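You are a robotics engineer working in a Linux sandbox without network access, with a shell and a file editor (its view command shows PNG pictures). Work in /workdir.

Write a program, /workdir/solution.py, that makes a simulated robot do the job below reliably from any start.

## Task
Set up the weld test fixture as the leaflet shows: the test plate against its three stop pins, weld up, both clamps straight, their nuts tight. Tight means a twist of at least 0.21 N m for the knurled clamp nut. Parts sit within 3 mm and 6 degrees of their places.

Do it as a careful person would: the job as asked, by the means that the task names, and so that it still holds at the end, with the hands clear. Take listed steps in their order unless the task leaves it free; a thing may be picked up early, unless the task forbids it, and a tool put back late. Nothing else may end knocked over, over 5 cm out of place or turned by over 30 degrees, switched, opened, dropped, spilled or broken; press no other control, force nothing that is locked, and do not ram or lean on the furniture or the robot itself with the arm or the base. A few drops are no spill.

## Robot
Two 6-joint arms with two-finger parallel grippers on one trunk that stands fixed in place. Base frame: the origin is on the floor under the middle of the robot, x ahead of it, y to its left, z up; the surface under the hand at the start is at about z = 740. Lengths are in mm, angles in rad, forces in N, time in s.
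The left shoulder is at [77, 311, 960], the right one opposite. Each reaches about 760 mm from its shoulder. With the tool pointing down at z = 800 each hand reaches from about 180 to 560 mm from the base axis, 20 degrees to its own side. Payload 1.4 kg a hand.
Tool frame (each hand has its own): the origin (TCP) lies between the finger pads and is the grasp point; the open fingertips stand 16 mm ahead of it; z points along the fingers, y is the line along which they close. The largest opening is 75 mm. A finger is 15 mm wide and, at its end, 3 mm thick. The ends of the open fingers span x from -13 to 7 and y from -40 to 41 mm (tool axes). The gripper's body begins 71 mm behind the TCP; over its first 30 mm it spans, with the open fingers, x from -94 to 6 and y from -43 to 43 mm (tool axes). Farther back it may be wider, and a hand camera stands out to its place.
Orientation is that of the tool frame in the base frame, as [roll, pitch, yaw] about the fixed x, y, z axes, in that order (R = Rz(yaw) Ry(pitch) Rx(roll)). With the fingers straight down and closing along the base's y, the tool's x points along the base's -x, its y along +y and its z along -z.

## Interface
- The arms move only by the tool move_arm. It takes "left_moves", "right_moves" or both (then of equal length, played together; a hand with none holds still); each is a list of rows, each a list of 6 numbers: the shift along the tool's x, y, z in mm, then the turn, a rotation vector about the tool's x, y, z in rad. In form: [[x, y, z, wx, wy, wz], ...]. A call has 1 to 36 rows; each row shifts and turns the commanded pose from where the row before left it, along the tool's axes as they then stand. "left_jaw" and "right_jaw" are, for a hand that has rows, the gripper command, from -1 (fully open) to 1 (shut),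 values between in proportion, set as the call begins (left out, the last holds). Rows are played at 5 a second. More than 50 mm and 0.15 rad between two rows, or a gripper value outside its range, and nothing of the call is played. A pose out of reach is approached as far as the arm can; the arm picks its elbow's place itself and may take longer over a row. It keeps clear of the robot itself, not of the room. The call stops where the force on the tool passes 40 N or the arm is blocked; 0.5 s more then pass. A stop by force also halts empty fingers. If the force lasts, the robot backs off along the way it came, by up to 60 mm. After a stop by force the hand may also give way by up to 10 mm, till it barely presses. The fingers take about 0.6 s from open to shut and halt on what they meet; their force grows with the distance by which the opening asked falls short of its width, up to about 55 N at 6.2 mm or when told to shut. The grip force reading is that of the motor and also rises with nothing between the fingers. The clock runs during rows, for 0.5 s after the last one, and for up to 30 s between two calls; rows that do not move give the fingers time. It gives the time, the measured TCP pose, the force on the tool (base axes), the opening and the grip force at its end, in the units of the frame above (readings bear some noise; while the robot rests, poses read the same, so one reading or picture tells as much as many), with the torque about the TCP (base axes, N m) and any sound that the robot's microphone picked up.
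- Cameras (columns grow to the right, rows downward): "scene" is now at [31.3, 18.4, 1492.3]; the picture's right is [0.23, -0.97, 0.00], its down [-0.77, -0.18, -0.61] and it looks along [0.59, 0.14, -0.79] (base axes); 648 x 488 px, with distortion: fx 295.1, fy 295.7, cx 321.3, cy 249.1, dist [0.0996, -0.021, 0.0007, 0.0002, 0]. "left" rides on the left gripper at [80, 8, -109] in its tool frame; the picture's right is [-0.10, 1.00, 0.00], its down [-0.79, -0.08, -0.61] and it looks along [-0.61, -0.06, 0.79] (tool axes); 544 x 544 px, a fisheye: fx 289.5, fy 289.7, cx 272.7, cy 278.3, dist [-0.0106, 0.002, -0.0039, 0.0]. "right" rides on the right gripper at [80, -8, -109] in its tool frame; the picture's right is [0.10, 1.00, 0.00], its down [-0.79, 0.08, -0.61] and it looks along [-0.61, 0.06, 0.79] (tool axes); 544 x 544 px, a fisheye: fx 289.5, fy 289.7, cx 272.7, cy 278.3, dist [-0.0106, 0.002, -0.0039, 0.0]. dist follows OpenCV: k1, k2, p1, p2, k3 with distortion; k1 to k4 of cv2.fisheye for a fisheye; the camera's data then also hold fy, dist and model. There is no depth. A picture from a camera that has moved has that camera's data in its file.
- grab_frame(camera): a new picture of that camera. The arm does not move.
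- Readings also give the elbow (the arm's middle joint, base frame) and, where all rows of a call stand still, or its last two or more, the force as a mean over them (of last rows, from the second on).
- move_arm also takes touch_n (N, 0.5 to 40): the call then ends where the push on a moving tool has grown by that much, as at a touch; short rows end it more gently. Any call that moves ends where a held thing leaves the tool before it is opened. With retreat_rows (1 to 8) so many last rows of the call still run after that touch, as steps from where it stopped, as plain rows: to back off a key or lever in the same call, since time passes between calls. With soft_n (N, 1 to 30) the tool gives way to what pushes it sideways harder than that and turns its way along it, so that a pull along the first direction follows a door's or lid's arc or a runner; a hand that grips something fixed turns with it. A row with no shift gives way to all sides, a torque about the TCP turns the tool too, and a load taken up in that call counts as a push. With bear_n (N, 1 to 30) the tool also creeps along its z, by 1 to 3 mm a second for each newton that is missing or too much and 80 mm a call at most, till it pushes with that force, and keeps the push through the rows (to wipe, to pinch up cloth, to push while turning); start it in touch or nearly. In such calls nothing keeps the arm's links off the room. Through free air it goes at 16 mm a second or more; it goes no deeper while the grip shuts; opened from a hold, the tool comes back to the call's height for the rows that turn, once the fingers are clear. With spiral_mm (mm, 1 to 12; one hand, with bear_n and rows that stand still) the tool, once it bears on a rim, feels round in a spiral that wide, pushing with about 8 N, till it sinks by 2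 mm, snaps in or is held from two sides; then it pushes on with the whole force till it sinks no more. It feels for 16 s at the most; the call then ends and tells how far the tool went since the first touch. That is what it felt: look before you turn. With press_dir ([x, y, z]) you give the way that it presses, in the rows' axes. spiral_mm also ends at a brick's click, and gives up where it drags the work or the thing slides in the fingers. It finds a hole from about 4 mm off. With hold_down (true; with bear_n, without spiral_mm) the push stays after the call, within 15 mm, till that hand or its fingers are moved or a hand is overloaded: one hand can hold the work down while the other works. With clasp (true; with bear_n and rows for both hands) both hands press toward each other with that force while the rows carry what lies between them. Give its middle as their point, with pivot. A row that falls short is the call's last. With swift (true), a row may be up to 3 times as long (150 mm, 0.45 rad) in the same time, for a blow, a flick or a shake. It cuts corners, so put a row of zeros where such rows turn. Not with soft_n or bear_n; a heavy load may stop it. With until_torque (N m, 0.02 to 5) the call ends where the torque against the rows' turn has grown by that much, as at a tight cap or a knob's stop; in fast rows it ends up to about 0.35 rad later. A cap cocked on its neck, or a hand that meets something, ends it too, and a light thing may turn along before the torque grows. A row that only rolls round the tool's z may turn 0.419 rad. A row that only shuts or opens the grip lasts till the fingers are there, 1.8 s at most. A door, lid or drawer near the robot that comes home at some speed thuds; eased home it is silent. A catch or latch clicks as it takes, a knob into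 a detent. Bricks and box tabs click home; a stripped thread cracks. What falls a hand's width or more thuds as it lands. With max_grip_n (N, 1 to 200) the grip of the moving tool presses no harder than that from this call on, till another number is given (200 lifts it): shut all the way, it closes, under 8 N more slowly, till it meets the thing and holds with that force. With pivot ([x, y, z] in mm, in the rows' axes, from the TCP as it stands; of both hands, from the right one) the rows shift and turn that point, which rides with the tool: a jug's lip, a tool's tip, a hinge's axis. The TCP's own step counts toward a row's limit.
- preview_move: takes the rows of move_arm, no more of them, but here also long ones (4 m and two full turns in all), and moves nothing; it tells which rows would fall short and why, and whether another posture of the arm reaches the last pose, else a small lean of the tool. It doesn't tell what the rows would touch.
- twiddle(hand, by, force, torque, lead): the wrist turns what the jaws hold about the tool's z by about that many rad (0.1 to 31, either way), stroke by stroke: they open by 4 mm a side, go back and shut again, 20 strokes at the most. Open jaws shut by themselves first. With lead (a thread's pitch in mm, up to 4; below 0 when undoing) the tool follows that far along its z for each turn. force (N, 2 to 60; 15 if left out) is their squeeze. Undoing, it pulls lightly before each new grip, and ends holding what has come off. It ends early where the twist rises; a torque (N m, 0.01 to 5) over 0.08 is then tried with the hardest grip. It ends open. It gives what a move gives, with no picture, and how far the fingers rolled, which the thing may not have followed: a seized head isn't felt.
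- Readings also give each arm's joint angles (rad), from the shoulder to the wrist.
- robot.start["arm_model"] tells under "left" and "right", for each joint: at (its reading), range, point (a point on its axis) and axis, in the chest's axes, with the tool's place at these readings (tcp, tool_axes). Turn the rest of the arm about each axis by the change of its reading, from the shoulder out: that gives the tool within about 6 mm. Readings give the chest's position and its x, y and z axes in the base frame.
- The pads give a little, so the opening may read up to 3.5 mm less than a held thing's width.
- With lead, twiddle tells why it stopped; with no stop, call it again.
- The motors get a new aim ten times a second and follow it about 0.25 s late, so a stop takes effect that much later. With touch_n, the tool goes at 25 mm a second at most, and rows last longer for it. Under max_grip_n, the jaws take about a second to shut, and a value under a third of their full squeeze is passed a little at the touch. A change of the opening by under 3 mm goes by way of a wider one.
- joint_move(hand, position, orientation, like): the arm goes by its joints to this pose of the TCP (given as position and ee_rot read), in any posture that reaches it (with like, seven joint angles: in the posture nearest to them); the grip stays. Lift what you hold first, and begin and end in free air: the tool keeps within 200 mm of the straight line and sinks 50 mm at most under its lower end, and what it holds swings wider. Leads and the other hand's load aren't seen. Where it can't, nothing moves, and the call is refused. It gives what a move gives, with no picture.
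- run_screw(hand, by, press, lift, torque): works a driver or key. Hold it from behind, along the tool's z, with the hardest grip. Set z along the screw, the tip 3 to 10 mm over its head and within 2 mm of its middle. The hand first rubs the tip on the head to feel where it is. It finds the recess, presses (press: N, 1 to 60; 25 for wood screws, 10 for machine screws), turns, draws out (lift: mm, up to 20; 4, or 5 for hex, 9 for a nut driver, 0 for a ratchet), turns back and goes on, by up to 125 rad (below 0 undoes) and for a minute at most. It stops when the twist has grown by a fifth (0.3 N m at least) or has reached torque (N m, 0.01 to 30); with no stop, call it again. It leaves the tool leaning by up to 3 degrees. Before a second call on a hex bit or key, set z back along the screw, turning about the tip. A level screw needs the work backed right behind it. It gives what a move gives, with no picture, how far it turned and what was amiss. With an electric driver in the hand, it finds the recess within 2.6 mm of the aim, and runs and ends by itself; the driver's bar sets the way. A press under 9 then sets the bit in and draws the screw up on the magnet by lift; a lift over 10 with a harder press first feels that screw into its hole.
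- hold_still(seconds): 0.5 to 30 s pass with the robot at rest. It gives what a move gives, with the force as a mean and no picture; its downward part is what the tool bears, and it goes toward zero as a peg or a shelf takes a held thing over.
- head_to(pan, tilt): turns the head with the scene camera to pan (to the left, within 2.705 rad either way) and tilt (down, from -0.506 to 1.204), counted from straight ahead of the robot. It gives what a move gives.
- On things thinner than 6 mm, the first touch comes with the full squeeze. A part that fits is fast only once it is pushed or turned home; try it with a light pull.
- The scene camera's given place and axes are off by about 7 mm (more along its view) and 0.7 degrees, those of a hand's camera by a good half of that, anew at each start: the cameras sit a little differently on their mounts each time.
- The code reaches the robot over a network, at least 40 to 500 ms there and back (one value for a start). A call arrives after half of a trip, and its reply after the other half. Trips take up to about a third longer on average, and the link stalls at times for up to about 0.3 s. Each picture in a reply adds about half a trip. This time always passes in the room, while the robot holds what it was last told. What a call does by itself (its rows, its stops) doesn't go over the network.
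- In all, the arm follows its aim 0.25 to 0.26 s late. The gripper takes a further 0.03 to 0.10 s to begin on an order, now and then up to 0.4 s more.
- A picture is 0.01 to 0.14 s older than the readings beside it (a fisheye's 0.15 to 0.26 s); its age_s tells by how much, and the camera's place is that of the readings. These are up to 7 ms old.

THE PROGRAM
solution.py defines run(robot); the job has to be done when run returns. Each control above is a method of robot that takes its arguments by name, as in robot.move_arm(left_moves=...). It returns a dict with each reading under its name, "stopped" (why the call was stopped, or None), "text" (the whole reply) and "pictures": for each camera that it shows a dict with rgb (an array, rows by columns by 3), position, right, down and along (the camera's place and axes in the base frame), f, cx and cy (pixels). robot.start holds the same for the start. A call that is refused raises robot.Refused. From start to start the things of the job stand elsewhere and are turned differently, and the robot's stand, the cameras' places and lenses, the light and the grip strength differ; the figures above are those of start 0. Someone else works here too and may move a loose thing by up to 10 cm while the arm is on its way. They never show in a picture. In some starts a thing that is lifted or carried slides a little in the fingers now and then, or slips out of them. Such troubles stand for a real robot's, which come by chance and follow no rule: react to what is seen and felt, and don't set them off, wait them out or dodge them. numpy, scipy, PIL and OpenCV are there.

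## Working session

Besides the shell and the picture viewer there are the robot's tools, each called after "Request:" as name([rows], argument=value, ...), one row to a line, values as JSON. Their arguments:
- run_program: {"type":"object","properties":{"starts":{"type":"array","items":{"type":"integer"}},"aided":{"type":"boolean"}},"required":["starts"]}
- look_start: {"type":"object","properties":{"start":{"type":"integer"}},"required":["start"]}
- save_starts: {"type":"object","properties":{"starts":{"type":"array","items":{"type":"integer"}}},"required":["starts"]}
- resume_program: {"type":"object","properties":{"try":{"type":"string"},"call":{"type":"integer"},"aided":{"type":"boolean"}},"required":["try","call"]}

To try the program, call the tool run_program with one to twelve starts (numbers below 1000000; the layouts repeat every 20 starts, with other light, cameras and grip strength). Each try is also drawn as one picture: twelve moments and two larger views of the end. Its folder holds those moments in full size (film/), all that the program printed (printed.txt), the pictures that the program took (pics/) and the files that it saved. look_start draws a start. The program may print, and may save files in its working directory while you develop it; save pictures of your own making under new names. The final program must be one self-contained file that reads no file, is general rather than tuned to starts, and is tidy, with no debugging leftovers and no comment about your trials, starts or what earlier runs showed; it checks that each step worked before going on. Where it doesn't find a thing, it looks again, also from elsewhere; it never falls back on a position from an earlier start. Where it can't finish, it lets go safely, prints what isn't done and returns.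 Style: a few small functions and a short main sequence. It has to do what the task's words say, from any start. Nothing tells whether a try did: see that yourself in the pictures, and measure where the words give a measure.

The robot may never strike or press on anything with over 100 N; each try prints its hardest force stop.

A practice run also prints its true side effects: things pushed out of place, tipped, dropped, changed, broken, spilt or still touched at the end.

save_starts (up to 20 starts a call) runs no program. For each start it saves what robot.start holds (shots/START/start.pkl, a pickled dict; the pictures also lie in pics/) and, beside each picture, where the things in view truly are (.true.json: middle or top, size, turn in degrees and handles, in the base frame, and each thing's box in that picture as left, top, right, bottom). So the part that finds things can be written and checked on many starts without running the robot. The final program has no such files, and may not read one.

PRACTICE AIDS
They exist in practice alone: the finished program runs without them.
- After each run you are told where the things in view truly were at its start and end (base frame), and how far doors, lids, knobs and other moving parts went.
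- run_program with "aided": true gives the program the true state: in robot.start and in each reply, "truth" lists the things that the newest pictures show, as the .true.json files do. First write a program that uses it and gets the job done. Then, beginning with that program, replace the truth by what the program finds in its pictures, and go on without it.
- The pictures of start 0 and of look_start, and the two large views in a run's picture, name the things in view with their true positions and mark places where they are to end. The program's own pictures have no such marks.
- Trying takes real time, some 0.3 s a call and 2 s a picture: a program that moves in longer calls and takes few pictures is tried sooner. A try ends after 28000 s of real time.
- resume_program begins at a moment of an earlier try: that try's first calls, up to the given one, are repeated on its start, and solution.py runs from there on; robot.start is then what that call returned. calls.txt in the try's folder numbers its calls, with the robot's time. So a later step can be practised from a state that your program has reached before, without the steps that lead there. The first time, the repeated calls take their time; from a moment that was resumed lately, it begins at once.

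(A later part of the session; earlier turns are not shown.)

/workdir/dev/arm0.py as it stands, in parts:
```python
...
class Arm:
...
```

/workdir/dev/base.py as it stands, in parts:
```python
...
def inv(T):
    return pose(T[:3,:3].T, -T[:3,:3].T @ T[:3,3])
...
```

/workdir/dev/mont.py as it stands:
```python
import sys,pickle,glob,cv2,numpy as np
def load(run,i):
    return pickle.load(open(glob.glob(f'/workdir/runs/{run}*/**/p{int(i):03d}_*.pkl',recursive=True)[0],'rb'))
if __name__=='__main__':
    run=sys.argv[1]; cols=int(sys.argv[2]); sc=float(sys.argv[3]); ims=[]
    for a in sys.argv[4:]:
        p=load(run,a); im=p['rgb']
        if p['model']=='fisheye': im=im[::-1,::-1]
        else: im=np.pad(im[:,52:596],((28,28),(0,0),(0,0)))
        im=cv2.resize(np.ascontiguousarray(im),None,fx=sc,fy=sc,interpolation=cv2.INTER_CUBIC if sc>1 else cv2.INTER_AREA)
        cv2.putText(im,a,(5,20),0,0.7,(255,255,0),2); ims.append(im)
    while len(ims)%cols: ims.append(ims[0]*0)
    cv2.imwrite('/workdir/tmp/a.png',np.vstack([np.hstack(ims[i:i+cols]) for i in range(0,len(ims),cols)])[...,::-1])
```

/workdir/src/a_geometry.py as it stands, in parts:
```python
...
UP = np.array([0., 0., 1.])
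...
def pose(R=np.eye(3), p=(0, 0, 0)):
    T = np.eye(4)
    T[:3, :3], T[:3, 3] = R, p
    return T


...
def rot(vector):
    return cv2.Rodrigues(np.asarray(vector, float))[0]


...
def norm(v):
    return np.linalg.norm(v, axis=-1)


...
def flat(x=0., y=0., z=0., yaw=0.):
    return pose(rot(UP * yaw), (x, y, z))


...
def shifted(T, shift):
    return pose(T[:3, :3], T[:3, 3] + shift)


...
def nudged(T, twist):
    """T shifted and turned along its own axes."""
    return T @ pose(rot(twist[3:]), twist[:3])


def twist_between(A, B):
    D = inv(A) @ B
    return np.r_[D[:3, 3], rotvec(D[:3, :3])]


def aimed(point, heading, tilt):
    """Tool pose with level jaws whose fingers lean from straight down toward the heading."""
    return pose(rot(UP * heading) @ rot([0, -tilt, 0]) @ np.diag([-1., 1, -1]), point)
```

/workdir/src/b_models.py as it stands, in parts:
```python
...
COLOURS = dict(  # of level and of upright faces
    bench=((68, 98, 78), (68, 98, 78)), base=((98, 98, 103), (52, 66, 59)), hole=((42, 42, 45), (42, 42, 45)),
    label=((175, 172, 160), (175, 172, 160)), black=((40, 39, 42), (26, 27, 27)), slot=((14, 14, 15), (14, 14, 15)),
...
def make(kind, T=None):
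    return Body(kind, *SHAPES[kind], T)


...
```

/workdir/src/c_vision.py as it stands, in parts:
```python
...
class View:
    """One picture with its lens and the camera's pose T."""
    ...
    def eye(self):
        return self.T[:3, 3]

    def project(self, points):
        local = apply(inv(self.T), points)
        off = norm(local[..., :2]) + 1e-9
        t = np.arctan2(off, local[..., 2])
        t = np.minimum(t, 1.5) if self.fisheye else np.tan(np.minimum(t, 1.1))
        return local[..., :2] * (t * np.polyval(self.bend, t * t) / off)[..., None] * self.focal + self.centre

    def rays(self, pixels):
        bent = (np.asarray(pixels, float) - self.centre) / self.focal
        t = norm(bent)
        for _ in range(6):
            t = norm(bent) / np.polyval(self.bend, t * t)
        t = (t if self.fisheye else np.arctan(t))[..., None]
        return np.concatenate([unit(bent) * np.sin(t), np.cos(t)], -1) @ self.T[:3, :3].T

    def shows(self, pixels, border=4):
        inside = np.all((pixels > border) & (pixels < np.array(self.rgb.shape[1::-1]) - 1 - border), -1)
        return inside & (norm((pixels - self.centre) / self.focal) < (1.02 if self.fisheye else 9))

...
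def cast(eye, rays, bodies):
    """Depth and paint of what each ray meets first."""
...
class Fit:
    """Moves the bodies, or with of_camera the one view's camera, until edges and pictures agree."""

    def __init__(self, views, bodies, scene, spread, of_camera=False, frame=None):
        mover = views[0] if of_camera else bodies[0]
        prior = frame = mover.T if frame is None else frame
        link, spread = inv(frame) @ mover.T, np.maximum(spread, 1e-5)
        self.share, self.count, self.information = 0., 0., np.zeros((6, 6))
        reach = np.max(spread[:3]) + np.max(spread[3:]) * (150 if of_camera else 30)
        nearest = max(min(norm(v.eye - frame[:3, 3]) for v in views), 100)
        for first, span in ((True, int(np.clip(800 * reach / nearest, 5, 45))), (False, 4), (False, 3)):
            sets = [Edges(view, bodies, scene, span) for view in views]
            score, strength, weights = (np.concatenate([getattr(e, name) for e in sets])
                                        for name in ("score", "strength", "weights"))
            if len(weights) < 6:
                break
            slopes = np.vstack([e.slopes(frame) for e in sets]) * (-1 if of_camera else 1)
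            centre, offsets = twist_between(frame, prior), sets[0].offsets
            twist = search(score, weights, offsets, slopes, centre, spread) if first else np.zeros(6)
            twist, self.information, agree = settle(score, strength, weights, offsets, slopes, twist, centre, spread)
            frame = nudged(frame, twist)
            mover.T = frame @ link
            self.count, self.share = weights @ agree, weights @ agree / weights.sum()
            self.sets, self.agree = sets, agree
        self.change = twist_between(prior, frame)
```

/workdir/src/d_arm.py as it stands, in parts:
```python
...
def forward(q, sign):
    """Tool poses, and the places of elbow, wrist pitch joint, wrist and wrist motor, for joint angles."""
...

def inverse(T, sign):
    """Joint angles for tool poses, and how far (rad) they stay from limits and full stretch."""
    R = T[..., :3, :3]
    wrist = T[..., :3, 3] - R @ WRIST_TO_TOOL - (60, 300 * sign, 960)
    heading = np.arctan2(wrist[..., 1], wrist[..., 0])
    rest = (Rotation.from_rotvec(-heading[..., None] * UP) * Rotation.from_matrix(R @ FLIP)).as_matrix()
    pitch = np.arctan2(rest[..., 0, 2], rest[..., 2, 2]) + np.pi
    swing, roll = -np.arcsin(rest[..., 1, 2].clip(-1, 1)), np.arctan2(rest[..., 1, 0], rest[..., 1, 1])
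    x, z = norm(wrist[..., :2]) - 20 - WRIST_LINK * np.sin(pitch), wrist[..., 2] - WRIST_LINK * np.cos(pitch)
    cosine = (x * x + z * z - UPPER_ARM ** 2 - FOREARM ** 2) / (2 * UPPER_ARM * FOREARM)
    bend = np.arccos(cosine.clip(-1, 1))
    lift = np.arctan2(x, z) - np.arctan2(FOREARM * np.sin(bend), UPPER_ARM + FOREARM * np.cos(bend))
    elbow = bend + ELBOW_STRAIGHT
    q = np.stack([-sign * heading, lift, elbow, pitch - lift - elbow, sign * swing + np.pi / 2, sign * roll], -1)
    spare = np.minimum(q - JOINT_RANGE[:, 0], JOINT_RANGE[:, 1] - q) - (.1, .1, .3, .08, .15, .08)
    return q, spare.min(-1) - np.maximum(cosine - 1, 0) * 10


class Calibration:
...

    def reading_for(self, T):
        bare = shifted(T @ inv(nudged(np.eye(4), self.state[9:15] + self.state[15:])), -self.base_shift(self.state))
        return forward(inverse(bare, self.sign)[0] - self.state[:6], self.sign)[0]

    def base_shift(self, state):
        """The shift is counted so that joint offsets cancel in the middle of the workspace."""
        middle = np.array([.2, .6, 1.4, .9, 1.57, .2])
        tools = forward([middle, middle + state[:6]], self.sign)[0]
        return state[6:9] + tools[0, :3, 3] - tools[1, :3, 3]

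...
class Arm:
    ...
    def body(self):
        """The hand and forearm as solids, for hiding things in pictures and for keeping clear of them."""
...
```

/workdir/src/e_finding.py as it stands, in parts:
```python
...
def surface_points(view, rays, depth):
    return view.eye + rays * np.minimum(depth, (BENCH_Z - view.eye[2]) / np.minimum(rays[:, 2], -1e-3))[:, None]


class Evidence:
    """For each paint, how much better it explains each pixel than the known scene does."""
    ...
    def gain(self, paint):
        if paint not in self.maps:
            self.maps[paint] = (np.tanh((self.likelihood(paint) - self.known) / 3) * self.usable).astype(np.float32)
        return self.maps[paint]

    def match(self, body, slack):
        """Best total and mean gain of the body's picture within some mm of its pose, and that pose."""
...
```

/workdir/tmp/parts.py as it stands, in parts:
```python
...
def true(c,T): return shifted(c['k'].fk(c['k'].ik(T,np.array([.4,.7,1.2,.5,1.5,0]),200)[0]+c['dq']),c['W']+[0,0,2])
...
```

```bash
cd /workdir && python3 - <<'E'
import cv2,numpy as np,json
ims=[cv2.imread(f'shots/{s}/pics/000_scene.png')[90:330,130:560] for s in (0,3,6,11)]
ims=[cv2.resize(i,None,fx=2,fy=2,interpolation=cv2.INTER_CUBIC) for i in ims]
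cv2.imwrite('tmp/a.png',np.vstack([np.hstack(ims[:2]),np.hstack(ims[2:])]))
t=json.load(open('shots/0/pics/000_scene.true.json'))
print(t.keys())
for x in t['things']: print(x)
E
ls runs/004_start2 | head; ls runs/004_start2 | wc -l; ls runs/005_start2 | head -40
```

```text
dict_keys(['time_s', 'things'])
{'name': 'rest button', 'centre': [488.0, 308.0, 763.0], 'size': [18.0, 18.0, 26.0], 'yaw': -116.0, 'tilt': 0, 'foot_top_z': [750.0, 776.0], 'box': [261, 259, 268, 266]}
{'name': 'rest button', 'centre': [469.0, 270.0, 763.0], 'size': [18.0, 18.0, 26.0], 'yaw': -116.0, 'tilt': 0, 'foot_top_z': [750.0, 776.0], 'box': [271, 266, 278, 274]}
{'name': 'rest button', 'centre': [451.0, 232.0, 763.0], 'size': [18.0, 18.0, 26.0], 'yaw': -116.0, 'tilt': 0, 'foot_top_z': [750.0, 776.0], 'box': [282, 274, 288, 282]}
{'name': 'stop pin', 'centre': [432.0, 194.0, 767.0], 'size': [14.0, 14.0, 35.0], 'yaw': -116.0, 'tilt': 0, 'foot_top_z': [750.0, 785.0], 'box': [293, 281, 299, 289]}
{'name': 'stop pin', 'centre': [533.0, 286.0, 767.0], 'size': [14.0, 14.0, 35.0], 'yaw': -116.0, 'tilt': 0, 'foot_top_z': [750.0, 785.0], 'box': [274, 248, 279, 255]}
{'name': 'stop pin', 'centre': [514.0, 248.0, 767.0], 'size': [14.0, 14.0, 35.0], 'yaw': -116.0, 'tilt': 0, 'foot_top_z': [750.0, 785.0], 'box': [284, 255, 289, 262]}
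{'name': 'heel post', 'centre': [496.0, 210.0, 769.0], 'size': [18.0, 18.0, 38.0], 'yaw': -116.0, 'tilt': 0, 'foot_top_z': [750.0, 788.0], 'box': [294, 261, 300, 270]}
{'name': 'heel post', 'centre': [477.0, 173.0, 769.0], 'size': [18.0, 18.0, 38.0], 'yaw': -116.0, 'tilt': 0, 'foot_top_z': [750.0, 788.0], 'box': [305, 268, 311, 278]}
{'name': 'welded test plate', 'centre': [721.0, 295.0, 747.0], 'size': [110.0, 50.0, 15.0], 'yaw': -53.0, 'tilt': 0, 'foot_top_z': [740.0, 755.0], 'box': [275, 204, 310, 224]}
{'name': 'strap clamp', 'centre': [493.0, -179.0, 746.0], 'size': [73.0, 22.0, 12.0], 'yaw': -79.0, 'tilt': 0, 'foot_top_z': [740.0, 752.0], 'box': [418, 294, 449, 304]}
{'name': 'thick washer', 'centre': [429.0, -148.0, 744.0], 'size': [22.0, 23.0, 8.0], 'yaw': -66.0, 'tilt': 0, 'foot_top_z': [740.0, 748.0], 'box': [415, 313, 425, 323]}
{'name': 'strap clamp', 'centre': [623.0, -184.0, 746.0], 'size': [73.0, 22.0, 12.0], 'yaw': -88.0, 'tilt': 0, 'foot_top_z': [740.0, 752.0], 'box': [422, 257, 449, 267]}
{'name': 'thick washer', 'centre': [527.0, -283.0, 744.0], 'size': [22.0, 23.0, 8.0], 'yaw': -57.0, 'tilt': 0, 'foot_top_z': [740.0, 748.0], 'box': [467, 292, 478, 301]}
{'name': 'spark shield', 'centre': [699.0, -240.0, 785.0], 'size': [150.0, 3.0, 75.0], 'yaw': -106.0, 'tilt': 3, 'foot_top_z': [748.0, 823.0], 'box': [431, 220, 492, 252]}
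{'name': 'knurled clamp nut', 'centre': [443.0, -269.0, 750.0], 'size': [32.0, 32.0, 20.0], 'yaw': -21.0, 'tilt': 0, 'foot_top_z': [740.0, 760.0], 'box': [463, 316, 479, 331]}
{'name': 'knurled clamp nut', 'centre': [597.0, -296.0, 750.0], 'size': [32.0, 32.0, 20.0], 'yaw': 3.0, 'tilt': 0, 'foot_top_z': [740.0, 760.0], 'box': [470, 269, 485, 281]}
calls.txt
film
film.png
p000_scene.pkl
p001_left.pkl
p002_left.pkl
p003_left.pkl
p004_left.pkl
p005_left.pkl
p006_left.pkl
74
calls.txt
film
film.png
log.pkl
p000_left.pkl
p001_left.pkl
p002_left.pkl
p003_left.pkl
p004_left.pkl
p005_left.pkl
p006_left.pkl
p007_left.pkl
p008_left.pkl
p009_left.pkl
p010_left.pkl
p011_left.pkl
p012_left.pkl
p013_left.pkl
p014_left.pkl
p015_left.pkl
p016_right.pkl
p017_left.pkl
p018_right.pkl
p019_right.pkl
pics
printed.txt
solution.py
```

View /workdir/tmp/a.png

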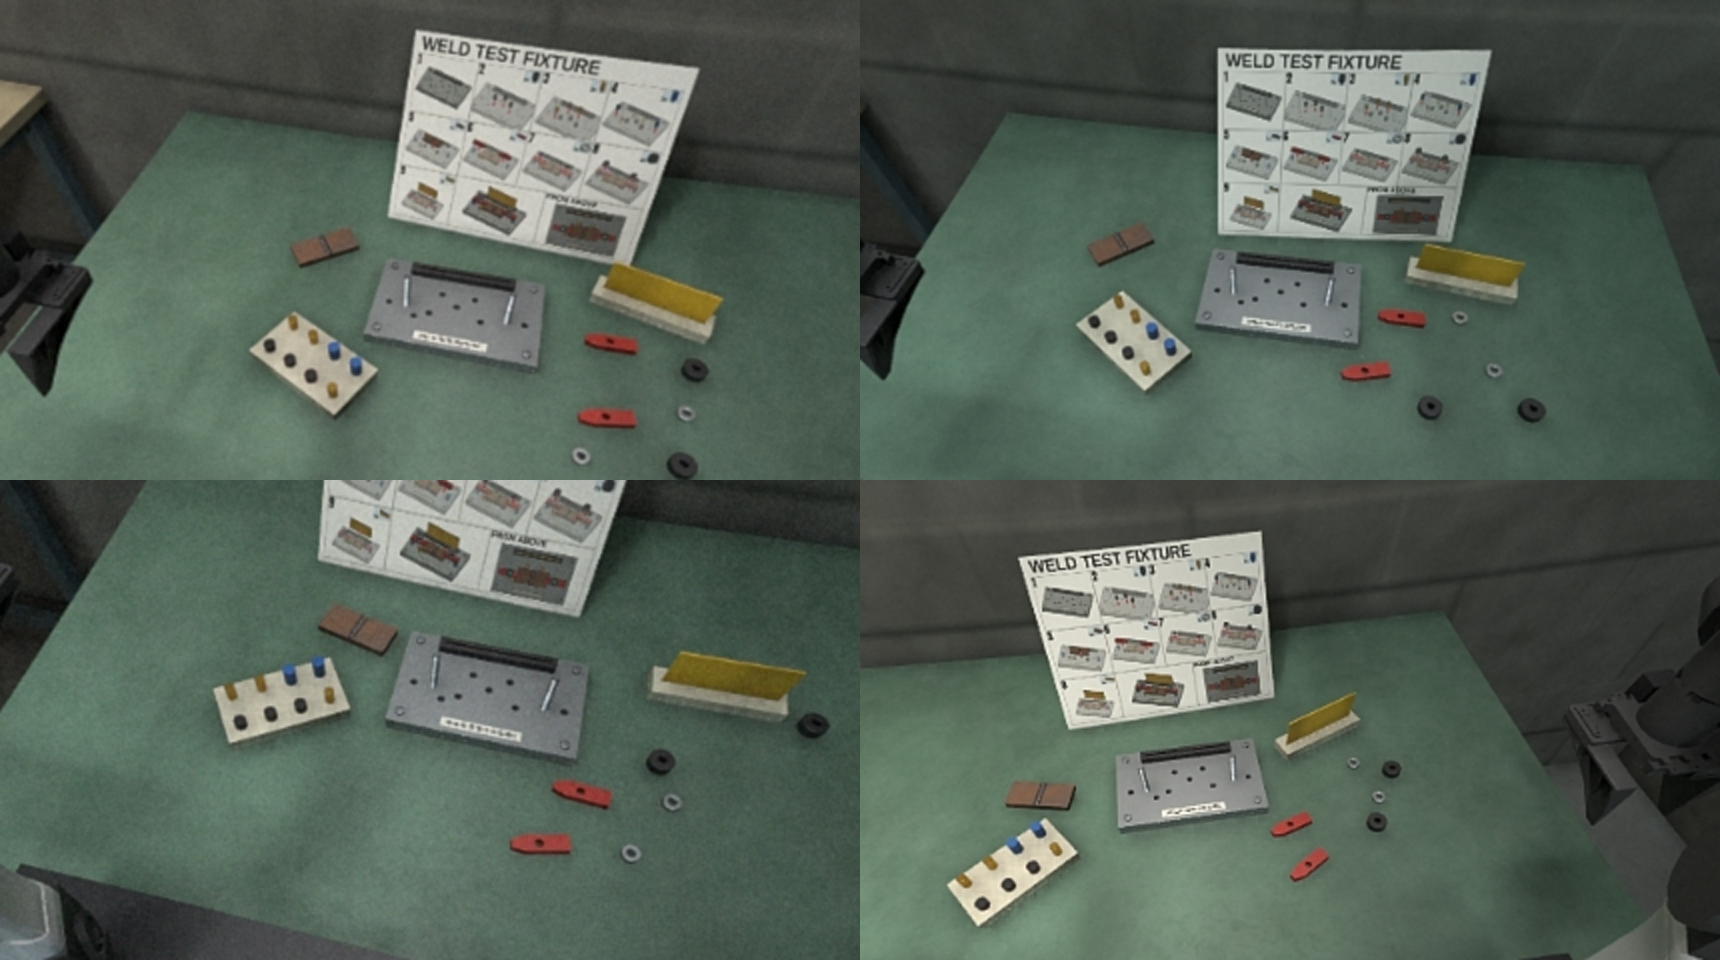

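```bash
cd /workdir && cat > tmp/g.py <<'E'
import sys,pickle,time,json,glob
for f in sorted(glob.glob('src/[a-e]_*.py')): exec(open(f).read())
np.set_printoptions(suppress=True,precision=2,linewidth=170)
st=int(sys.argv[1])
d=pickle.load(open(f'shots/{st}/start.pkl','rb')); r=type('r',(),dict(start=d)); A=[Arm(r,s) for s in ('left','right')]
v=View(d['pictures']['scene']); v.hands=[a.body() for a in A]
ev=Evidence(v,[])
ims=[]
for n in ('base','red','wood','black','steel','rust','yellow'):
    g=ev.gain(PAINT[n]); ims.append(cv2.cvtColor(((g+1)*127).astype(np.uint8),cv2.COLOR_GRAY2BGR))
ims.append(cv2.cvtColor((ev.area*255).astype(np.uint8),cv2.COLOR_GRAY2BGR))
ims.append((np.exp(ev.logs)-8).clip(0,255).astype(np.uint8)[...,::-1])
ims=[i[60:400,80:600] for i in ims]
cv2.imwrite('tmp/a.png',np.vstack([np.hstack(ims[i:i+3]) for i in (0,3,6)]))
tr=json.load(open(f'shots/{st}/pics/000_scene.true.json'))['things']
for t in tr[8:]:
    print(t['name'],v.project(np.array(t['centre'])),(t['box'][0]+t['box'][2])/2,(t['box'][1]+t['box'][3])/2)
b=make('clamp',flat(493,-179,740,101*DEG)); print(ev.match(b,20))
E
rm -f tmp/a.png; python3 tmp/g.py 0
```

```text
welded test plate [290.19 211.84] 292.5 214.0
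strap clamp [428.18 296.88] 433.5 299.0
thick washer [415.66 315.48] 420.0 318.0
strap clamp [430.56 260.22] 435.5 262.0
thick washer [467.29 294.8 ] 472.5 296.5
spark shield [454.01 236.6 ] 461.5 236.0
knurled clamp nut [464.62 320.39] 471.0 323.5
knurled clamp nut [471.4  273.94] 477.5 275.0
(np.float64(56.794994592666626), np.float64(0.2327663712814206), array([[  -0.19,   -0.98,    0.  ,  489.29],
       [   0.98,   -0.19,    0.  , -189.68],
       [   0.  ,    0.  ,    1.  ,  740.  ],
       [   0.  ,    0.  ,    0.  ,    1.  ]]))
```

View /workdir/tmp/a.png

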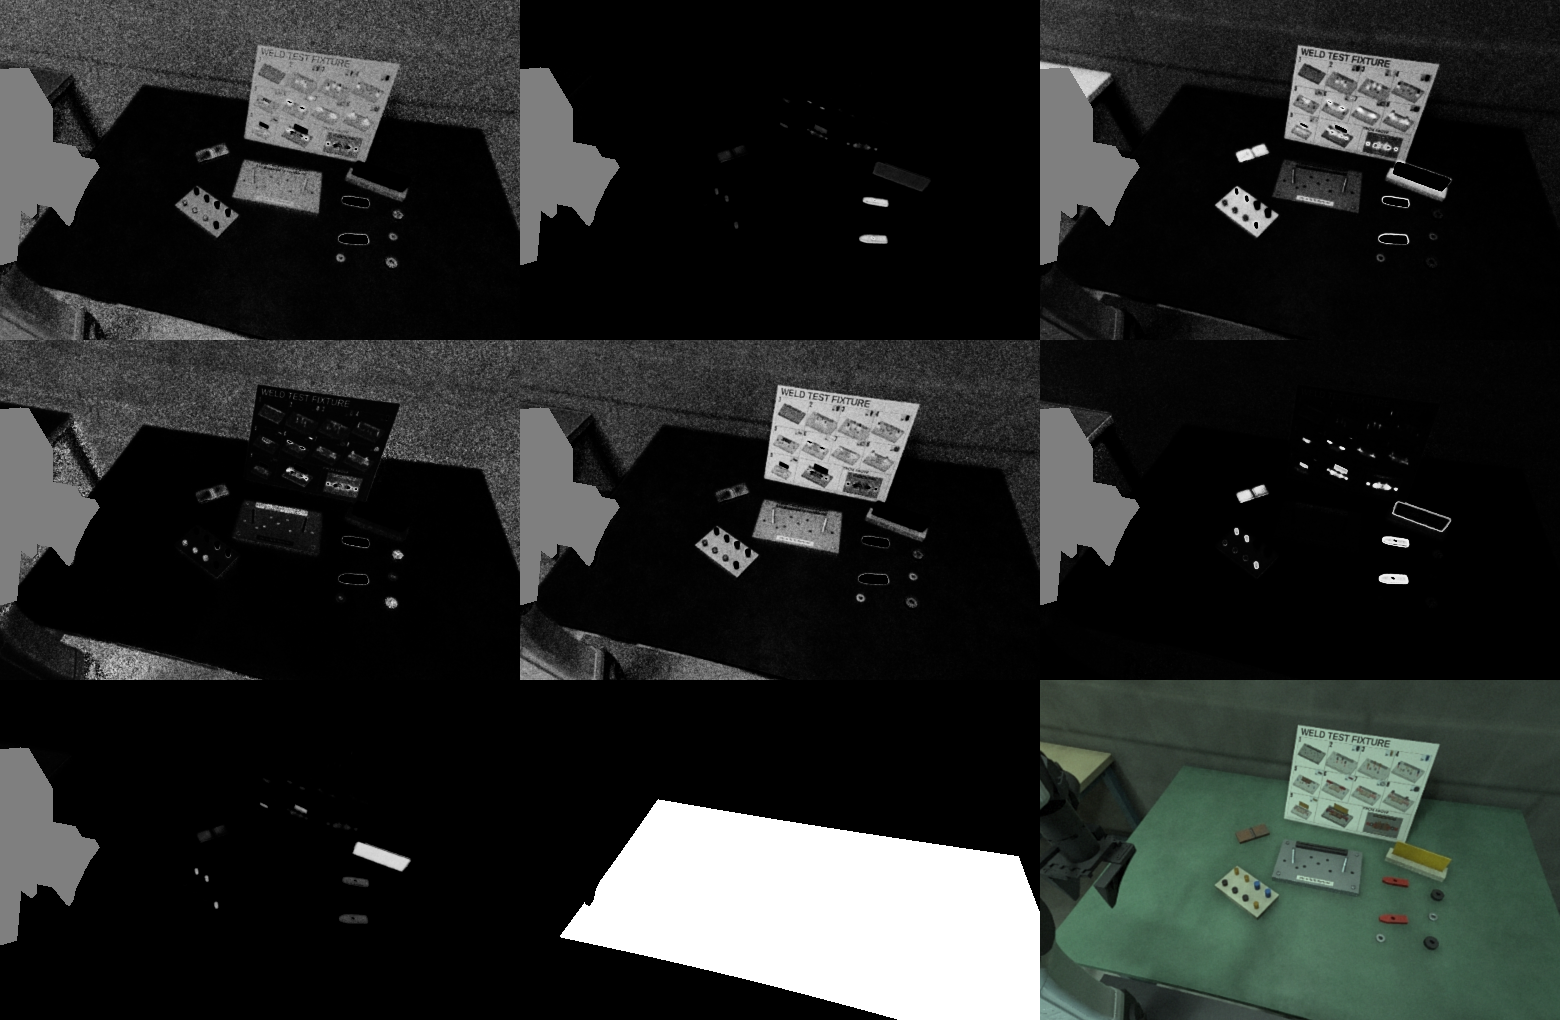

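```bash
cd /workdir && cat > tmp/pal.py <<'E'
import sys,pickle,time,json,glob,collections
sys.path.insert(0,'dev')
from mont import load
for f in sorted(glob.glob('src/[a-e]_*.py')): exec(open(f).read())
np.set_printoptions(suppress=True,precision=2,linewidth=170)
KIND={'rest button':'button','stop pin':'pin','heel post':'post','welded test plate':'plate','strap clamp':'clamp','thick washer':'washer','spark shield':'shield','knurled clamp nut':'nut'}
def truth_bodies(st):
    tr=json.load(open(f'shots/{st}/pics/000_scene.true.json'))['things']; B=[]
    for t in tr:
        k=KIND.get(t['name'])
        if not k: continue
        x,y,z=t['centre']; yaw=t['yaw']*DEG
        T=flat(x,y,762 if k in PEGS else 748 if k=='shield' else 740,yaw)
        if k=='clamp': T=T@flat(0,0,0,np.pi)@flat(1.5)
        B.append(make(k,T))
    pegs=[b for b in B if b.kind in PEGS]
    if len(pegs)==8: B.append(make('rack',pose(pegs[0].T[:3,:3],np.mean([p.T[:3,3] for p in pegs],0))))
    for b in list(B):
        if b.kind=='shield': B.append(make('stand',shifted(b.T,14*UP)))
    return B
if __name__=='__main__':
  S=collections.defaultdict(list)
  def gather(v,B,tag):
    px=np.stack(np.mgrid[:v.rgb.shape[0],:v.rgb.shape[1]][::-1],-1).reshape(-1,2); rays=v.rays(px); dep,paint=cast(v.eye,rays,B+v.hands)
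    pts=surface_points(v,rays,dep); area=(v.shows(px)&np.all((pts[:,:2]>(280,-500))&(pts[:,:2]<(780,500)),1)).reshape(v.rgb.shape[:2]); paint=paint.reshape(area.shape)
    bench=np.median(v.rgb[area&(paint==0)],0); S[tag,'raw'].append(bench)
    for p in np.unique(paint):
        m=cv2.erode(((paint==p)&area).astype(np.uint8),np.ones((2,2) if tag=='scene' else (3,3)))>0
        if m.sum()>6: S[tag,p].append(np.median(v.rgb[m],0)/bench*(72,96,78))
  for st in range(20):
    d=pickle.load(open(f'shots/{st}/start.pkl','rb')); r=type('r',(),dict(start=d)); A=[Arm(r,s) for s in ('left','right')]
    v=View(d['pictures']['scene']); v.hands=[a.body() for a in A]; B=truth_bodies(st)
    for sp in (1,.3): f=Fit([v],B,[],np.array([12,12,6,.002,.002,.012])*sp,True,flat(550,0,740))
    print(st,len(B),'%.2f'%f.share,f.change[:3],f.change[3:]/DEG)
    if f.share>.4: gather(v,B,'scene')
  P=pickle.load(open('tmp/poses.pkl','rb'))
  for st in (0,2,9,13):
    B=truth_bodies(st)
    for i in (1,5,9,14,20,33,38,44,50):
        side,T0,T1,FT,sh,_=P[st,i]; v=View(load(f'004_start{st}',i)); v.T=T1
        a=A[side=='right']; a.T=T1@inv(a.mount); v.hands=[a.body()]
        F=make('fixture',FT); C=[F]
        for b in B[::-1]:
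            b=make(b.kind,b.T); f=Fit([v],[b],C,np.array([6,6,2,0,0,.03]))
            if f.share>.5: C.append(b)
        gather(v,C,'hand')
  for tag in ('scene','hand'): print(tag,np.array(S[tag,'raw']).mean(0),np.array(S[tag,'raw']).std(0))
  for n,p0 in PAINT.items():
    for k in (0,1):
      s=f'{n:8}{k}'
      for tag in ('scene','hand'):
        a=np.array(S[tag,p0+k])
        if len(a)>2:
            l=np.log(a+8); li=l.mean(1); t=l-li[:,None]
            s+=f' | {tag} n={len(a):2} {np.median(a,0).round()} light {li.std():.2f} tint {norm(t-np.median(t,0)).mean():.3f}'
      if '|' in s: print(s)
E
python3 tmp/pal.py
```

```text
0 18 0.81 [ 0.04 -0.02 -0.05] [0.01 0.01 0.  ]
1 18 0.79 [-0.13 -0.05  0.33] [-0.  0.  0.]
2 18 0.82 [ 0.05  0.02 -0.13] [-0.01  0.    0.  ]
3 18 0.81 [-0.05  0.    0.13] [ 0.01 -0.   -0.  ]
4 18 0.83 [ 0.07 -0.   -0.1 ] [ 0.01 -0.    0.01]
5 18 0.76 [ 0.01 -0.01 -0.06] [0.   0.01 0.  ]
6 18 0.84 [ 0.01  0.01 -0.04] [-0.01  0.   -0.01]
7 18 0.84 [ 0.05  0.01 -0.09] [-0.  0.  0.]
8 18 0.84 [-0.31 -0.08  0.59] [-0.   -0.   -0.01]
9 18 0.81 [ 0.12  0.03 -0.18] [-0.  0. -0.]
10 18 0.83 [-0.06  0.    0.12] [-0. -0.  0.]
11 18 0.84 [-0.05 -0.    0.1 ] [ 0. -0. -0.]
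12 18 0.83 [-0.06  0.01  0.1 ] [0. 0. 0.]
13 18 0.82 [ 0.08 -0.03 -0.13] [ 0.01 -0.01  0.  ]
14 18 0.83 [-0.   -0.01  0.04] [ 0.01 -0.   -0.  ]
15 18 0.83 [-0.13  0.03  0.2 ] [0.   0.01 0.  ]
16 18 0.83 [-0.19 -0.08  0.34] [ 0. -0.  0.]
17 18 0.83 [-0.07  0.    0.11] [ 0. -0.  0.]
18 18 0.85 [-0.03 -0.02  0.04] [-0.01  0.   -0.  ]
19 18 0.82 [ 0.02  0.01 -0.05] [-0.01 -0.   -0.  ]
scene [ 91.  112.4  95.5] [16.02 16.5  14.  ]
hand [102.53 127.89 110.  ] [24.06 29.19 27.31]
bench   0 | scene n=20 [72. 96. 78.] light 0.00 tint 0.003 | hand n=36 [72. 96. 78.] light 0.00 tint 0.004
base    0 | hand n=36 [81. 90. 84.] light 0.11 tint 0.011
base    1 | hand n=33 [44. 55. 48.] light 0.20 tint 0.027
hole    0 | scene n= 5 [46. 55. 50.] light 0.11 tint 0.014 | hand n=36 [22. 26. 25.] light 0.26 tint 0.026
label   0 | hand n=36 [131. 142. 127.] light 0.19 tint 0.017
black   0 | scene n=20 [43. 47. 43.] light 0.14 tint 0.019 | hand n=36 [42. 46. 42.] light 0.10 tint 0.015
black   1 | scene n=20 [31. 36. 28.] light 0.35 tint 0.090 | hand n=36 [20. 22. 21.] light 0.15 tint 0.021
slot    0 | scene n= 6 [11. 12. 11.] light 0.22 tint 0.046 | hand n=10 [11. 12. 12.] light 0.21 tint 0.034
steel   0 | scene n= 8 [ 89. 102.  93.] light 0.13 tint 0.013 | hand n= 4 [82. 90. 84.] light 0.08 tint 0.027
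steel   1 | hand n=17 [45. 58. 49.] light 0.13 tint 0.023
stud    0 | hand n=35 [62. 70. 64.] light 0.20 tint 0.020
stud    1 | hand n=36 [74. 83. 79.] light 0.32 tint 0.019
wood    0 | scene n=20 [156. 163. 138.] light 0.13 tint 0.011 | hand n=23 [124. 127. 108.] light 0.12 tint 0.029
wood    1 | scene n=20 [68. 80. 66.] light 0.20 tint 0.023 | hand n=22 [76. 84. 69.] light 0.20 tint 0.021
brass   0 | scene n=20 [105.  92.  44.] light 0.11 tint 0.048 | hand n=23 [94. 79. 32.] light 0.23 tint 0.067
brass   1 | scene n=20 [95. 82. 45.] light 0.13 tint 0.079 | hand n=25 [88. 74. 28.] light 0.19 tint 0.071
blue    0 | scene n=18 [ 54.  87. 120.] light 0.11 tint 0.032 | hand n=21 [ 47.  85. 127.] light 0.14 tint 0.059
blue    1 | scene n=19 [38. 50. 55.] light 0.16 tint 0.081 | hand n=21 [27. 41. 54.] light 0.22 tint 0.077
rust    0 | scene n=15 [87. 75. 59.] light 0.08 tint 0.007 | hand n=30 [91. 77. 62.] light 0.08 tint 0.020
rust    1 | scene n=15 [32. 34. 23.] light 0.15 tint 0.045 | hand n=30 [32. 30. 23.] light 0.16 tint 0.030
red     0 | scene n=20 [119.  54.  46.] light 0.08 tint 0.056 | hand n=22 [123.  48.  40.] light 0.12 tint 0.079
red     1 | scene n=18 [54. 36. 28.] light 0.19 tint 0.089 | hand n=20 [44. 22. 16.] light 0.16 tint 0.098
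redbore 0 | scene n= 5 [72. 21. 15.] light 0.22 tint 0.257 | hand n= 8 [40.  8.  5.] light 0.20 tint 0.406
weld    0 | hand n= 8 [74. 75. 69.] light 0.08 tint 0.010
weld    1 | hand n=15 [62. 62. 56.] light 0.25 tint 0.019
yellow  1 | scene n=11 [89. 82. 24.] light 0.15 tint 0.063 | hand n=16 [88. 80. 28.] light 0.14 tint 0.234
hand    0 | scene n=20 [41. 45. 41.] light 0.18 tint 0.012 | hand n=36 [48. 52. 46.] light 0.30 tint 0.031
hand    1 | scene n=20 [40. 46. 39.] light 0.28 tint 0.022 | hand n=36 [25. 29. 25.] light 0.15 tint 0.022
```

```bash
cd /workdir && python3 - <<'E'
s=open('src/b_models.py').read()
a=s.index('    bench=((68'); b=s.index('PAINT =')
s=s[:a]+'''    bench=((80, 96, 83), (80, 96, 83)), base=((90, 90, 90), (49, 55, 51)), hole=((32, 32, 32), (32, 32, 32)),
    label=((150, 147, 140), (150, 147, 140)), black=((47, 46, 45), (25, 26, 25)), slot=((12, 12, 12), (12, 12, 12)),
    steel=((100, 101, 100), (50, 58, 52)), stud=((75, 75, 75), (82, 83, 84)), wood=((155, 145, 131), (80, 82, 72)),
    bore=((70, 65, 57), (70, 65, 57)), brass=((110, 85, 40), (100, 77, 35)), blue=((56, 86, 131), (32, 44, 60)),
    rust=((99, 76, 64), (36, 31, 25)), red=((134, 50, 45), (52, 25, 20)), redbore=((45, 12, 9), (45, 12, 9)),
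    weld=((78, 72, 70), (66, 60, 58)), yellow=((160, 132, 42), (104, 85, 28)), hand=((45, 45, 45), (28, 29, 28)))
'''+s[b:]
open('src/b_models.py','w').write(s)
E
python3 tmp/tfind.py 0 3 4 6 11 13 14 17 19 9 10 16
```

```text
[ 0.8 -1.  -0.1 -0.6 -1.1  0.4] [ 0.  0.  0. -0. -0.  0.]
[-1.4  0.5  0.   0.9 -0.2 -0.8] [ 0.  0.  0. -0.  0. -0.]
0  fi 0.43[612  40] sh 0.31/13 ra 0.31[477 232]o2o2i3i3i3u-2u-2u-3 pl 0.71/10 cl 0.61/10 cl 0.59/11 nu 0.32/14 nu 0.29/13 wa 0.03/371 wa 0.03/371 6s
3  fi 0.36[555  40] sh 0.31/7 ra 0.24[443 256]o1o1i2i3i2u-3u-3u-3 pl 0.51/26 cl 0.51/8 cl 0.50/10 nu 0.27/9 nu 0.24/7 wa 0.01/294 wa 0.01/294 6s
4  fi 0.44[555 -11] sh 0.36/18 ra 0.28[501 296]o3o3i5i5i4u-3u-2u-3 pl 0.66/14 cl 0.45/17 cl 0.44/17 nu 0.31/21 nu 0.24/21 wa 0.25/18 wa 0.06/427 6s
6  fi 0.41[567  11] sh 0.33/13 ra 0.32[490 289]o3o3i4i3i2u-2u-3u-2 pl 0.69/15 cl 0.66/13 cl 0.60/12 nu 0.31/12 nu 0.14/13 wa 0.20/10 wa 0.16/12 6s
11  fi 0.42[562   2] sh 0.29/4 ra 0.31[442 289]o3o3i5i4i4u-2u-1u-3 pl 0.63/8 cl 0.59/2 cl 0.51/4 nu 0.29/4 nu 0.27/6 wa 0.16/5 wa 0.03/550 6s
13  fi 0.41[599  52] sh 0.19/9 ra 0.32[443 244]o0o0i2i1i1u-5u-5u-5 pl 0.61/20 cl 0.51/16 cl 0.51/17 nu 0.32/15 nu 0.28/15 wa 0.14/15 wa 0.03/255 6s
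14  fi 0.46[554  -1] sh 0.33/5 ra 0.26[402 246]o2o1i4i4i4u-1u-2u-1 pl 0.71/15 cl 0.57/7 cl 0.54/8 nu 0.38/7 nu 0.36/6 wa 0.02/313 wa 0.02/313 7s
17  fi 0.43[558  -4] sh 0.34/9 ra 0.31[467 222]o1o1i2i2i2u-2u-3u-3 pl 0.62/11 cl 0.54/6 cl 0.52/7 nu 0.32/7 nu 0.27/8 wa 0.14/9 wa 0.14/11 6s
19  fi 0.45[608  57] sh 0.33/12 ra 0.29[469 282]o2o3i4i3i4u-2u-1u-1 pl 0.62/12 cl 0.56/13 cl 0.51/13 nu 0.31/11 nu 0.22/13 wa 0.26/12 wa 0.11/14 6s
9  fi 0.39[622  -5] sh -0.08/543 ra 0.18[856  97]i3i2u-9u-9u-6u-7u-9i-4 pl 0.68/8 cl 0.56/5 cl -0.12/408 nu 0.00/503 nu 0.00/503 wa 0.03/279 wa 0.03/279 6s
10  fi 0.42[564  -5] sh none ra 0.25[532 245]o3o2i3i5i3u-2u-2u-2 pl 0.61/7 cl 0.47/2 cl -0.03/383 nu 0.37/1 nu 0.00/307 wa 0.04/276 wa 0.04/276 6s
16  fi 0.41[559  -6] sh none ra 0.33[452 240]o2o2i1i1i0u-2u-2u-2 pl 0.46/11 cl 0.53/8 cl 0.02/312 nu 0.08/8 nu 0.08/8 wa 0.02/447 wa 0.02/447 5s
```

```bash
cd /workdir && cat tmp/fing2.py; cat runs/004_start2/pics/003*.json 2>/dev/null | head -40; ls runs/004_start2/pics | head -8; head -12 runs/004_start2/calls.txt | cut -c1-200; rm -f tmp/a.png; python3 dev/mont.py 004_start2 4 0.8 0 1 5 14 20 33 44 60
```

```text
from refine import *
CAL=pickle.load(open('tmp/cal.pkl','rb'))
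P0=dict(tz=15.4,tx=-3.5,to=2.2,tg=0.01,kz=0.01,kx=-20,kg=.2,ko=7,bx=-52,bg=1.5,bo=22,xh=6.5)
SIG=dict(tz=.05,tx=.5,to=1,tg=.1,kz=3,kx=1,kg=.5,ko=2,bx=1,bg=1,bo=3,xh=.05)
def fingers(w,**k):
    p=type('p',(),k); S=[]
    for s in (1,-1):
        ring=lambda x,g,o,z: at_height(rectangle(x,p.xh,s*(w/2+g),s*(w/2+o)),z)
        a,b,c=ring(p.tx,p.tg,p.to,p.tz),ring(p.kx,p.kg,p.ko,p.kz),ring(p.bx,p.bg,p.bo,-30)
        S+=[Solid(a,b,'black'),Solid(b,c,'black'),Solid(c,ring(-80,3,36,-58),'hand')]
    return Body('fingers',S,T=np.eye(4))
cover=Body('hand',[prism(rectangle(-100,5,-80,80),-100,-56,'hand')],T=np.eye(4))
G={}
for (st,side),c in CAL.items():
    vs=[View(load(f'004_start{st}',(27 if side=='left' else 58)+i)) for i in range(5)]
    ws=[float(l.split(' w ')[1].split()[0]) for l in open(f'runs/004_start{st}/printed.txt') if l[0]==side[0] and '350.880.' in l.replace(' ','')]
    for v in vs: v.T=c['M'].copy(); v.hands=[cover]
    f=Fit([vs[4]],[fingers(ws[4],**P0)],[],np.array([2,2,2,.005,.005,.005]),True,np.eye(4))
    for v in vs: v.T=vs[4].T.copy()
    G[st,side]=(vs,ws)
PAR=dict(P0); names=list(PAR); sp=np.array([1,1,2,.003,.003,.006])
for width in (3,2,2,1.5,1,1,.7,.7,.5):
    H=np.diag([SIG[n]**-2. for n in names])*30; g=H@np.array([P0[n]-PAR[n] for n in names]); keep=[]; R=[];W=[]
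    for key,(vs,ws) in G.items():
        JJ=[];AA=[];ff=[];ww=[]
        for v,wd in zip(vs,ws):
            e=Edges(v,[fingers(wd,**PAR)],[],8); f,w=found_of(e,width); J=[]
            for n in names:
                Pn=fingers(wd,**{**PAR,n:PAR[n]+1e-4}).edges(v.eye)[0]; d,k=cKDTree(Pn).query(e.points)
                J.append(np.sum((v.project(Pn[k])-e.pixels)*e.normals,1)*1e4*(d<1e-2))
            JJ.append(np.array(J).T); AA.append(-e.slopes(np.eye(4))); ff.append(f); ww.append(w)
        J,A,f,w=np.vstack(JJ),np.vstack(AA),np.concatenate(ff),np.concatenate(ww)
        pr=twist_between(np.eye(4),CAL[key]['M']@inv(vs[0].T))
        Ai=np.linalg.inv(A.T@(A*w[:,None])+np.diag(sp**-2.)*10); C=J.T@(A*w[:,None]); b=A.T@(w*f)+pr/sp**2*10
        H+=J.T@(J*w[:,None])-C@Ai@C.T; g+=J.T@(w*f)-C@Ai@b; keep.append((vs,Ai,b,C)); R.append(f);W.append(w)
    d=np.linalg.solve(H,g)
    for n,x in zip(names,d): PAR[n]+=x
    for vs,Ai,b,C in keep:
        for v in vs: v.T=nudged(np.eye(4),Ai@(b-C.T@d))@v.T
    R=np.concatenate(R);W=np.concatenate(W)
print('rms',np.sqrt(W@R**2/W.sum()),np.mean(W>1),' '.join(f'{n}={PAR[n]:.2f}' for n in names))
U=np.array([1,1,1,57.3,57.3,57.3])
for key,(vs,ws) in G.items():
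    T=vs[0].T.copy(); v=vs[4]; v.T=CAL[key]['M0'].copy()
    f=Fit([v],[fingers(ws[4],**PAR)],[],np.array([5,5,5,.007,.007,.007]),True)
    print(key,twist_between(np.eye(4),T@inv(CAL[key]['M']))*U,'vs nominal',twist_between(CAL[key]['M0'],T)*U,'single',twist_between(np.eye(4),v.T@inv(T))*U,round(f.share,2))
print(CAL[0,'left']['M0'][:3,3],CAL[2,'left']['M0'][:3,3])
ims=[]
for key,i in (((0,'left'),4),((13,'right'),4),((2,'right'),2)):
    vs,ws=G[key]; v=vs[i]; f=Fit([v],[fingers(ws[i],**PAR)],[],np.array([.1,.1,.1,.0007,.0007,.0007]),True)
    ims.append(draw(v,f,2.2)[440:720,330:870])
cv2.imwrite('tmp/a.png',np.hstack(ims)[...,::-1])
000_left.json
000_left.png
000_right.json
000_right.png
000_scene.json
000_scene.png
005_scene.json
005_scene.png
1 2.7 s move_arm
2 5.4 s move_arm
3 6.8 s head_to
4 7.1 s grab_frame
5 10.3 s move_arm
6 12.6 s move_arm
7 12.8 s grab_frame
8 14.9 s move_arm
9 15.2 s grab_frame
10 17.6 s move_arm
11 17.9 s grab_frame
12 20.6 s move_arm
```

View /workdir/tmp/a.png

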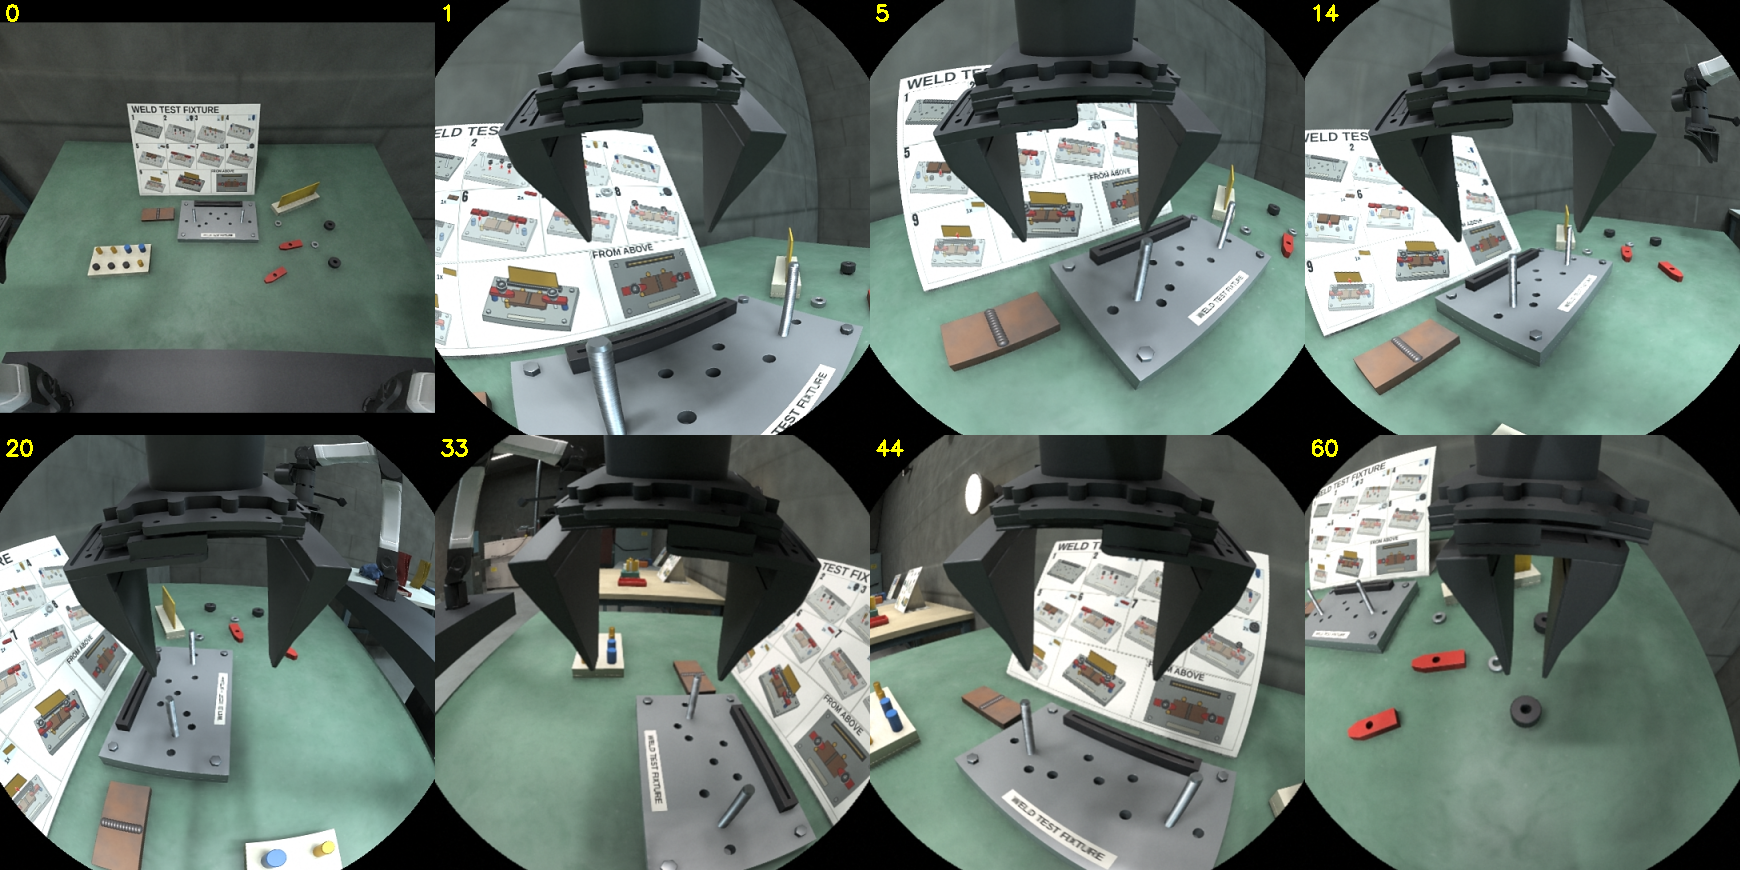

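```bash
cd /workdir && df -h . | tail -1 && du -sh runs && cat runs/004_start2/pics/005_scene.json && ls runs/004_start2/pics | wc -l && python3 - <<'E'
import re
def sub(f,a,b):
    s=open(f).read(); assert s.count(a)==1,(f,a,s.count(a)); open(f,'w').write(s.replace(a,b))
sub('src/a_geometry.py','''    T = np.eye(4)
    T[:3, :3], T[:3, 3] = R, p
    return T''','''    T = np.zeros(np.broadcast_shapes(np.shape(R)[:-2], np.shape(p)[:-1]) + (4, 4))
    T[..., :3, :3], T[..., :3, 3], T[..., 3, 3] = R, p, 1
    return T''')
sub('src/a_geometry.py','pose(T[:3, :3], T[:3, 3] + shift)','pose(T[..., :3, :3], T[..., :3, 3] + shift)')
sub('src/a_geometry.py','''    """Tool pose with level jaws whose fingers lean from straight down toward the heading."""
    return pose(rot(UP * heading) @ rot([0, -tilt, 0]) @ np.diag([-1., 1, -1]), point)''','''    """Tool poses with level jaws whose fingers lean from straight down toward the heading."""
    angles = np.stack(np.broadcast_arrays(heading, np.pi - tilt), -1)
    return pose(Rotation.from_euler("ZY", angles.reshape(-1, 2)).as_matrix().reshape(angles.shape[:-1] + (3, 3)), point)''')
sub('src/c_vision.py','''    """Moves the bodies, or with of_camera the one view's camera, until edges and pictures agree."""

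    def __init__(self, views, bodies, scene, spread, of_camera=False, frame=None):
        mover = views[0] if of_camera else bodies[0]
        prior = frame = mover.T if frame is None else frame
        link, spread = inv(frame) @ mover.T, np.maximum(spread, 1e-5)''','''    """Moves the bodies, or with of_camera the one view and its hand, until edges and pictures agree."""

    def __init__(self, views, bodies, scene, spread, of_camera=False, frame=None):
        movers = [views[0], *views[0].hands[:1]] if of_camera else bodies
        prior = frame = movers[-1].T if frame is None else frame
        links, spread = [inv(frame) @ m.T for m in movers], np.maximum(spread, 1e-5)''')
sub('src/c_vision.py','''            mover.T = frame @ link
''','''            for mover, link in zip(movers, links):
                mover.T = frame @ link
''')
sub('src/c_vision.py','''            self.sets, self.agree = sets, agree
''','''            #D self.sets, self.agree = sets, agree
''')
sub('src/c_vision.py','''        self.change = twist_between(prior, frame)
''','''        self.change = twist_between(prior, frame)
        #D fitted(self, views, bodies, of_camera)
''')
sub('src/d_arm.py','def inverse(T, sign):','def inverse(T, sign, offsets=0.):')
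sub('src/d_arm.py','''sign * swing + np.pi / 2, sign * roll], -1)''','''sign * swing + np.pi / 2, sign * roll], -1) - offsets''')
sub('src/d_arm.py','''    def reading_for(self, T):
        bare = shifted(T @ inv(nudged(np.eye(4), self.state[9:15] + self.state[15:])), -self.base_shift(self.state))
        return forward(inverse(bare, self.sign)[0] - self.state[:6], self.sign)[0]
''','''    def joints_for(self, T):
        bare = shifted(T @ inv(nudged(np.eye(4), self.state[9:15] + self.state[15:])), -self.base_shift(self.state))
        return inverse(bare, self.sign, self.state[:6])

    def reading_for(self, T):
        return forward(self.joints_for(T)[0], self.sign)[0]
''')
E
cat > dev/sub.py <<'E'
def sub(f,a,b):
    f='/workdir/src/'+f if '/' not in f else f
    s=open(f).read(); assert s.count(a)==1,(f,a,s.count(a)); open(f,'w').write(s.replace(a,b))
def between(f,a,b,new):
    "replace from the start of a up to the start of b"
    f='/workdir/src/'+f if '/' not in f else f
    s=open(f).read(); assert s.count(a)==1,(f,a,s.count(a)); i=s.index(a); j=s.index(b,i+len(a)) if b else len(s); open(f,'w').write(s[:i]+new+s[j:])
E
grep -n "leaflet\|rack" runs/003_start0/printed.txt | head -5 | cut -c1-400; cat start0/pics/000_scene.json | head -30; grep -l leaflet shots/*/pics/*.true.json | head
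```

```text
/dev/vda        252G  1.9G   80G   3% /
417M	runs
{"position": [31.6, 0.1, 1489.9], "right": [0.0008, -1.0, 0.0], "down": [-0.8124, -0.0007, -0.5832], "along": [0.5832, 0.0005, -0.8124], "f": 330.2, "cx": 321.3, "cy": 249.1, "fy": 330.9, "dist": [0.0996, -0.021, 0.0007, 0.0002, 0], "model": "radial", "age_s": 0.093}142
{"position": [31.3, 18.4, 1492.3], "right": [0.2318, -0.9728, 0.0], "down": [-0.7724, -0.184, -0.6079], "along": [0.5914, 0.1409, -0.794], "f": 295.1, "cx": 321.3, "cy": 249.1, "fy": 295.7, "dist": [0.0996, -0.021, 0.0007, 0.0002, 0], "model": "radial", "age_s": 0.043}
```

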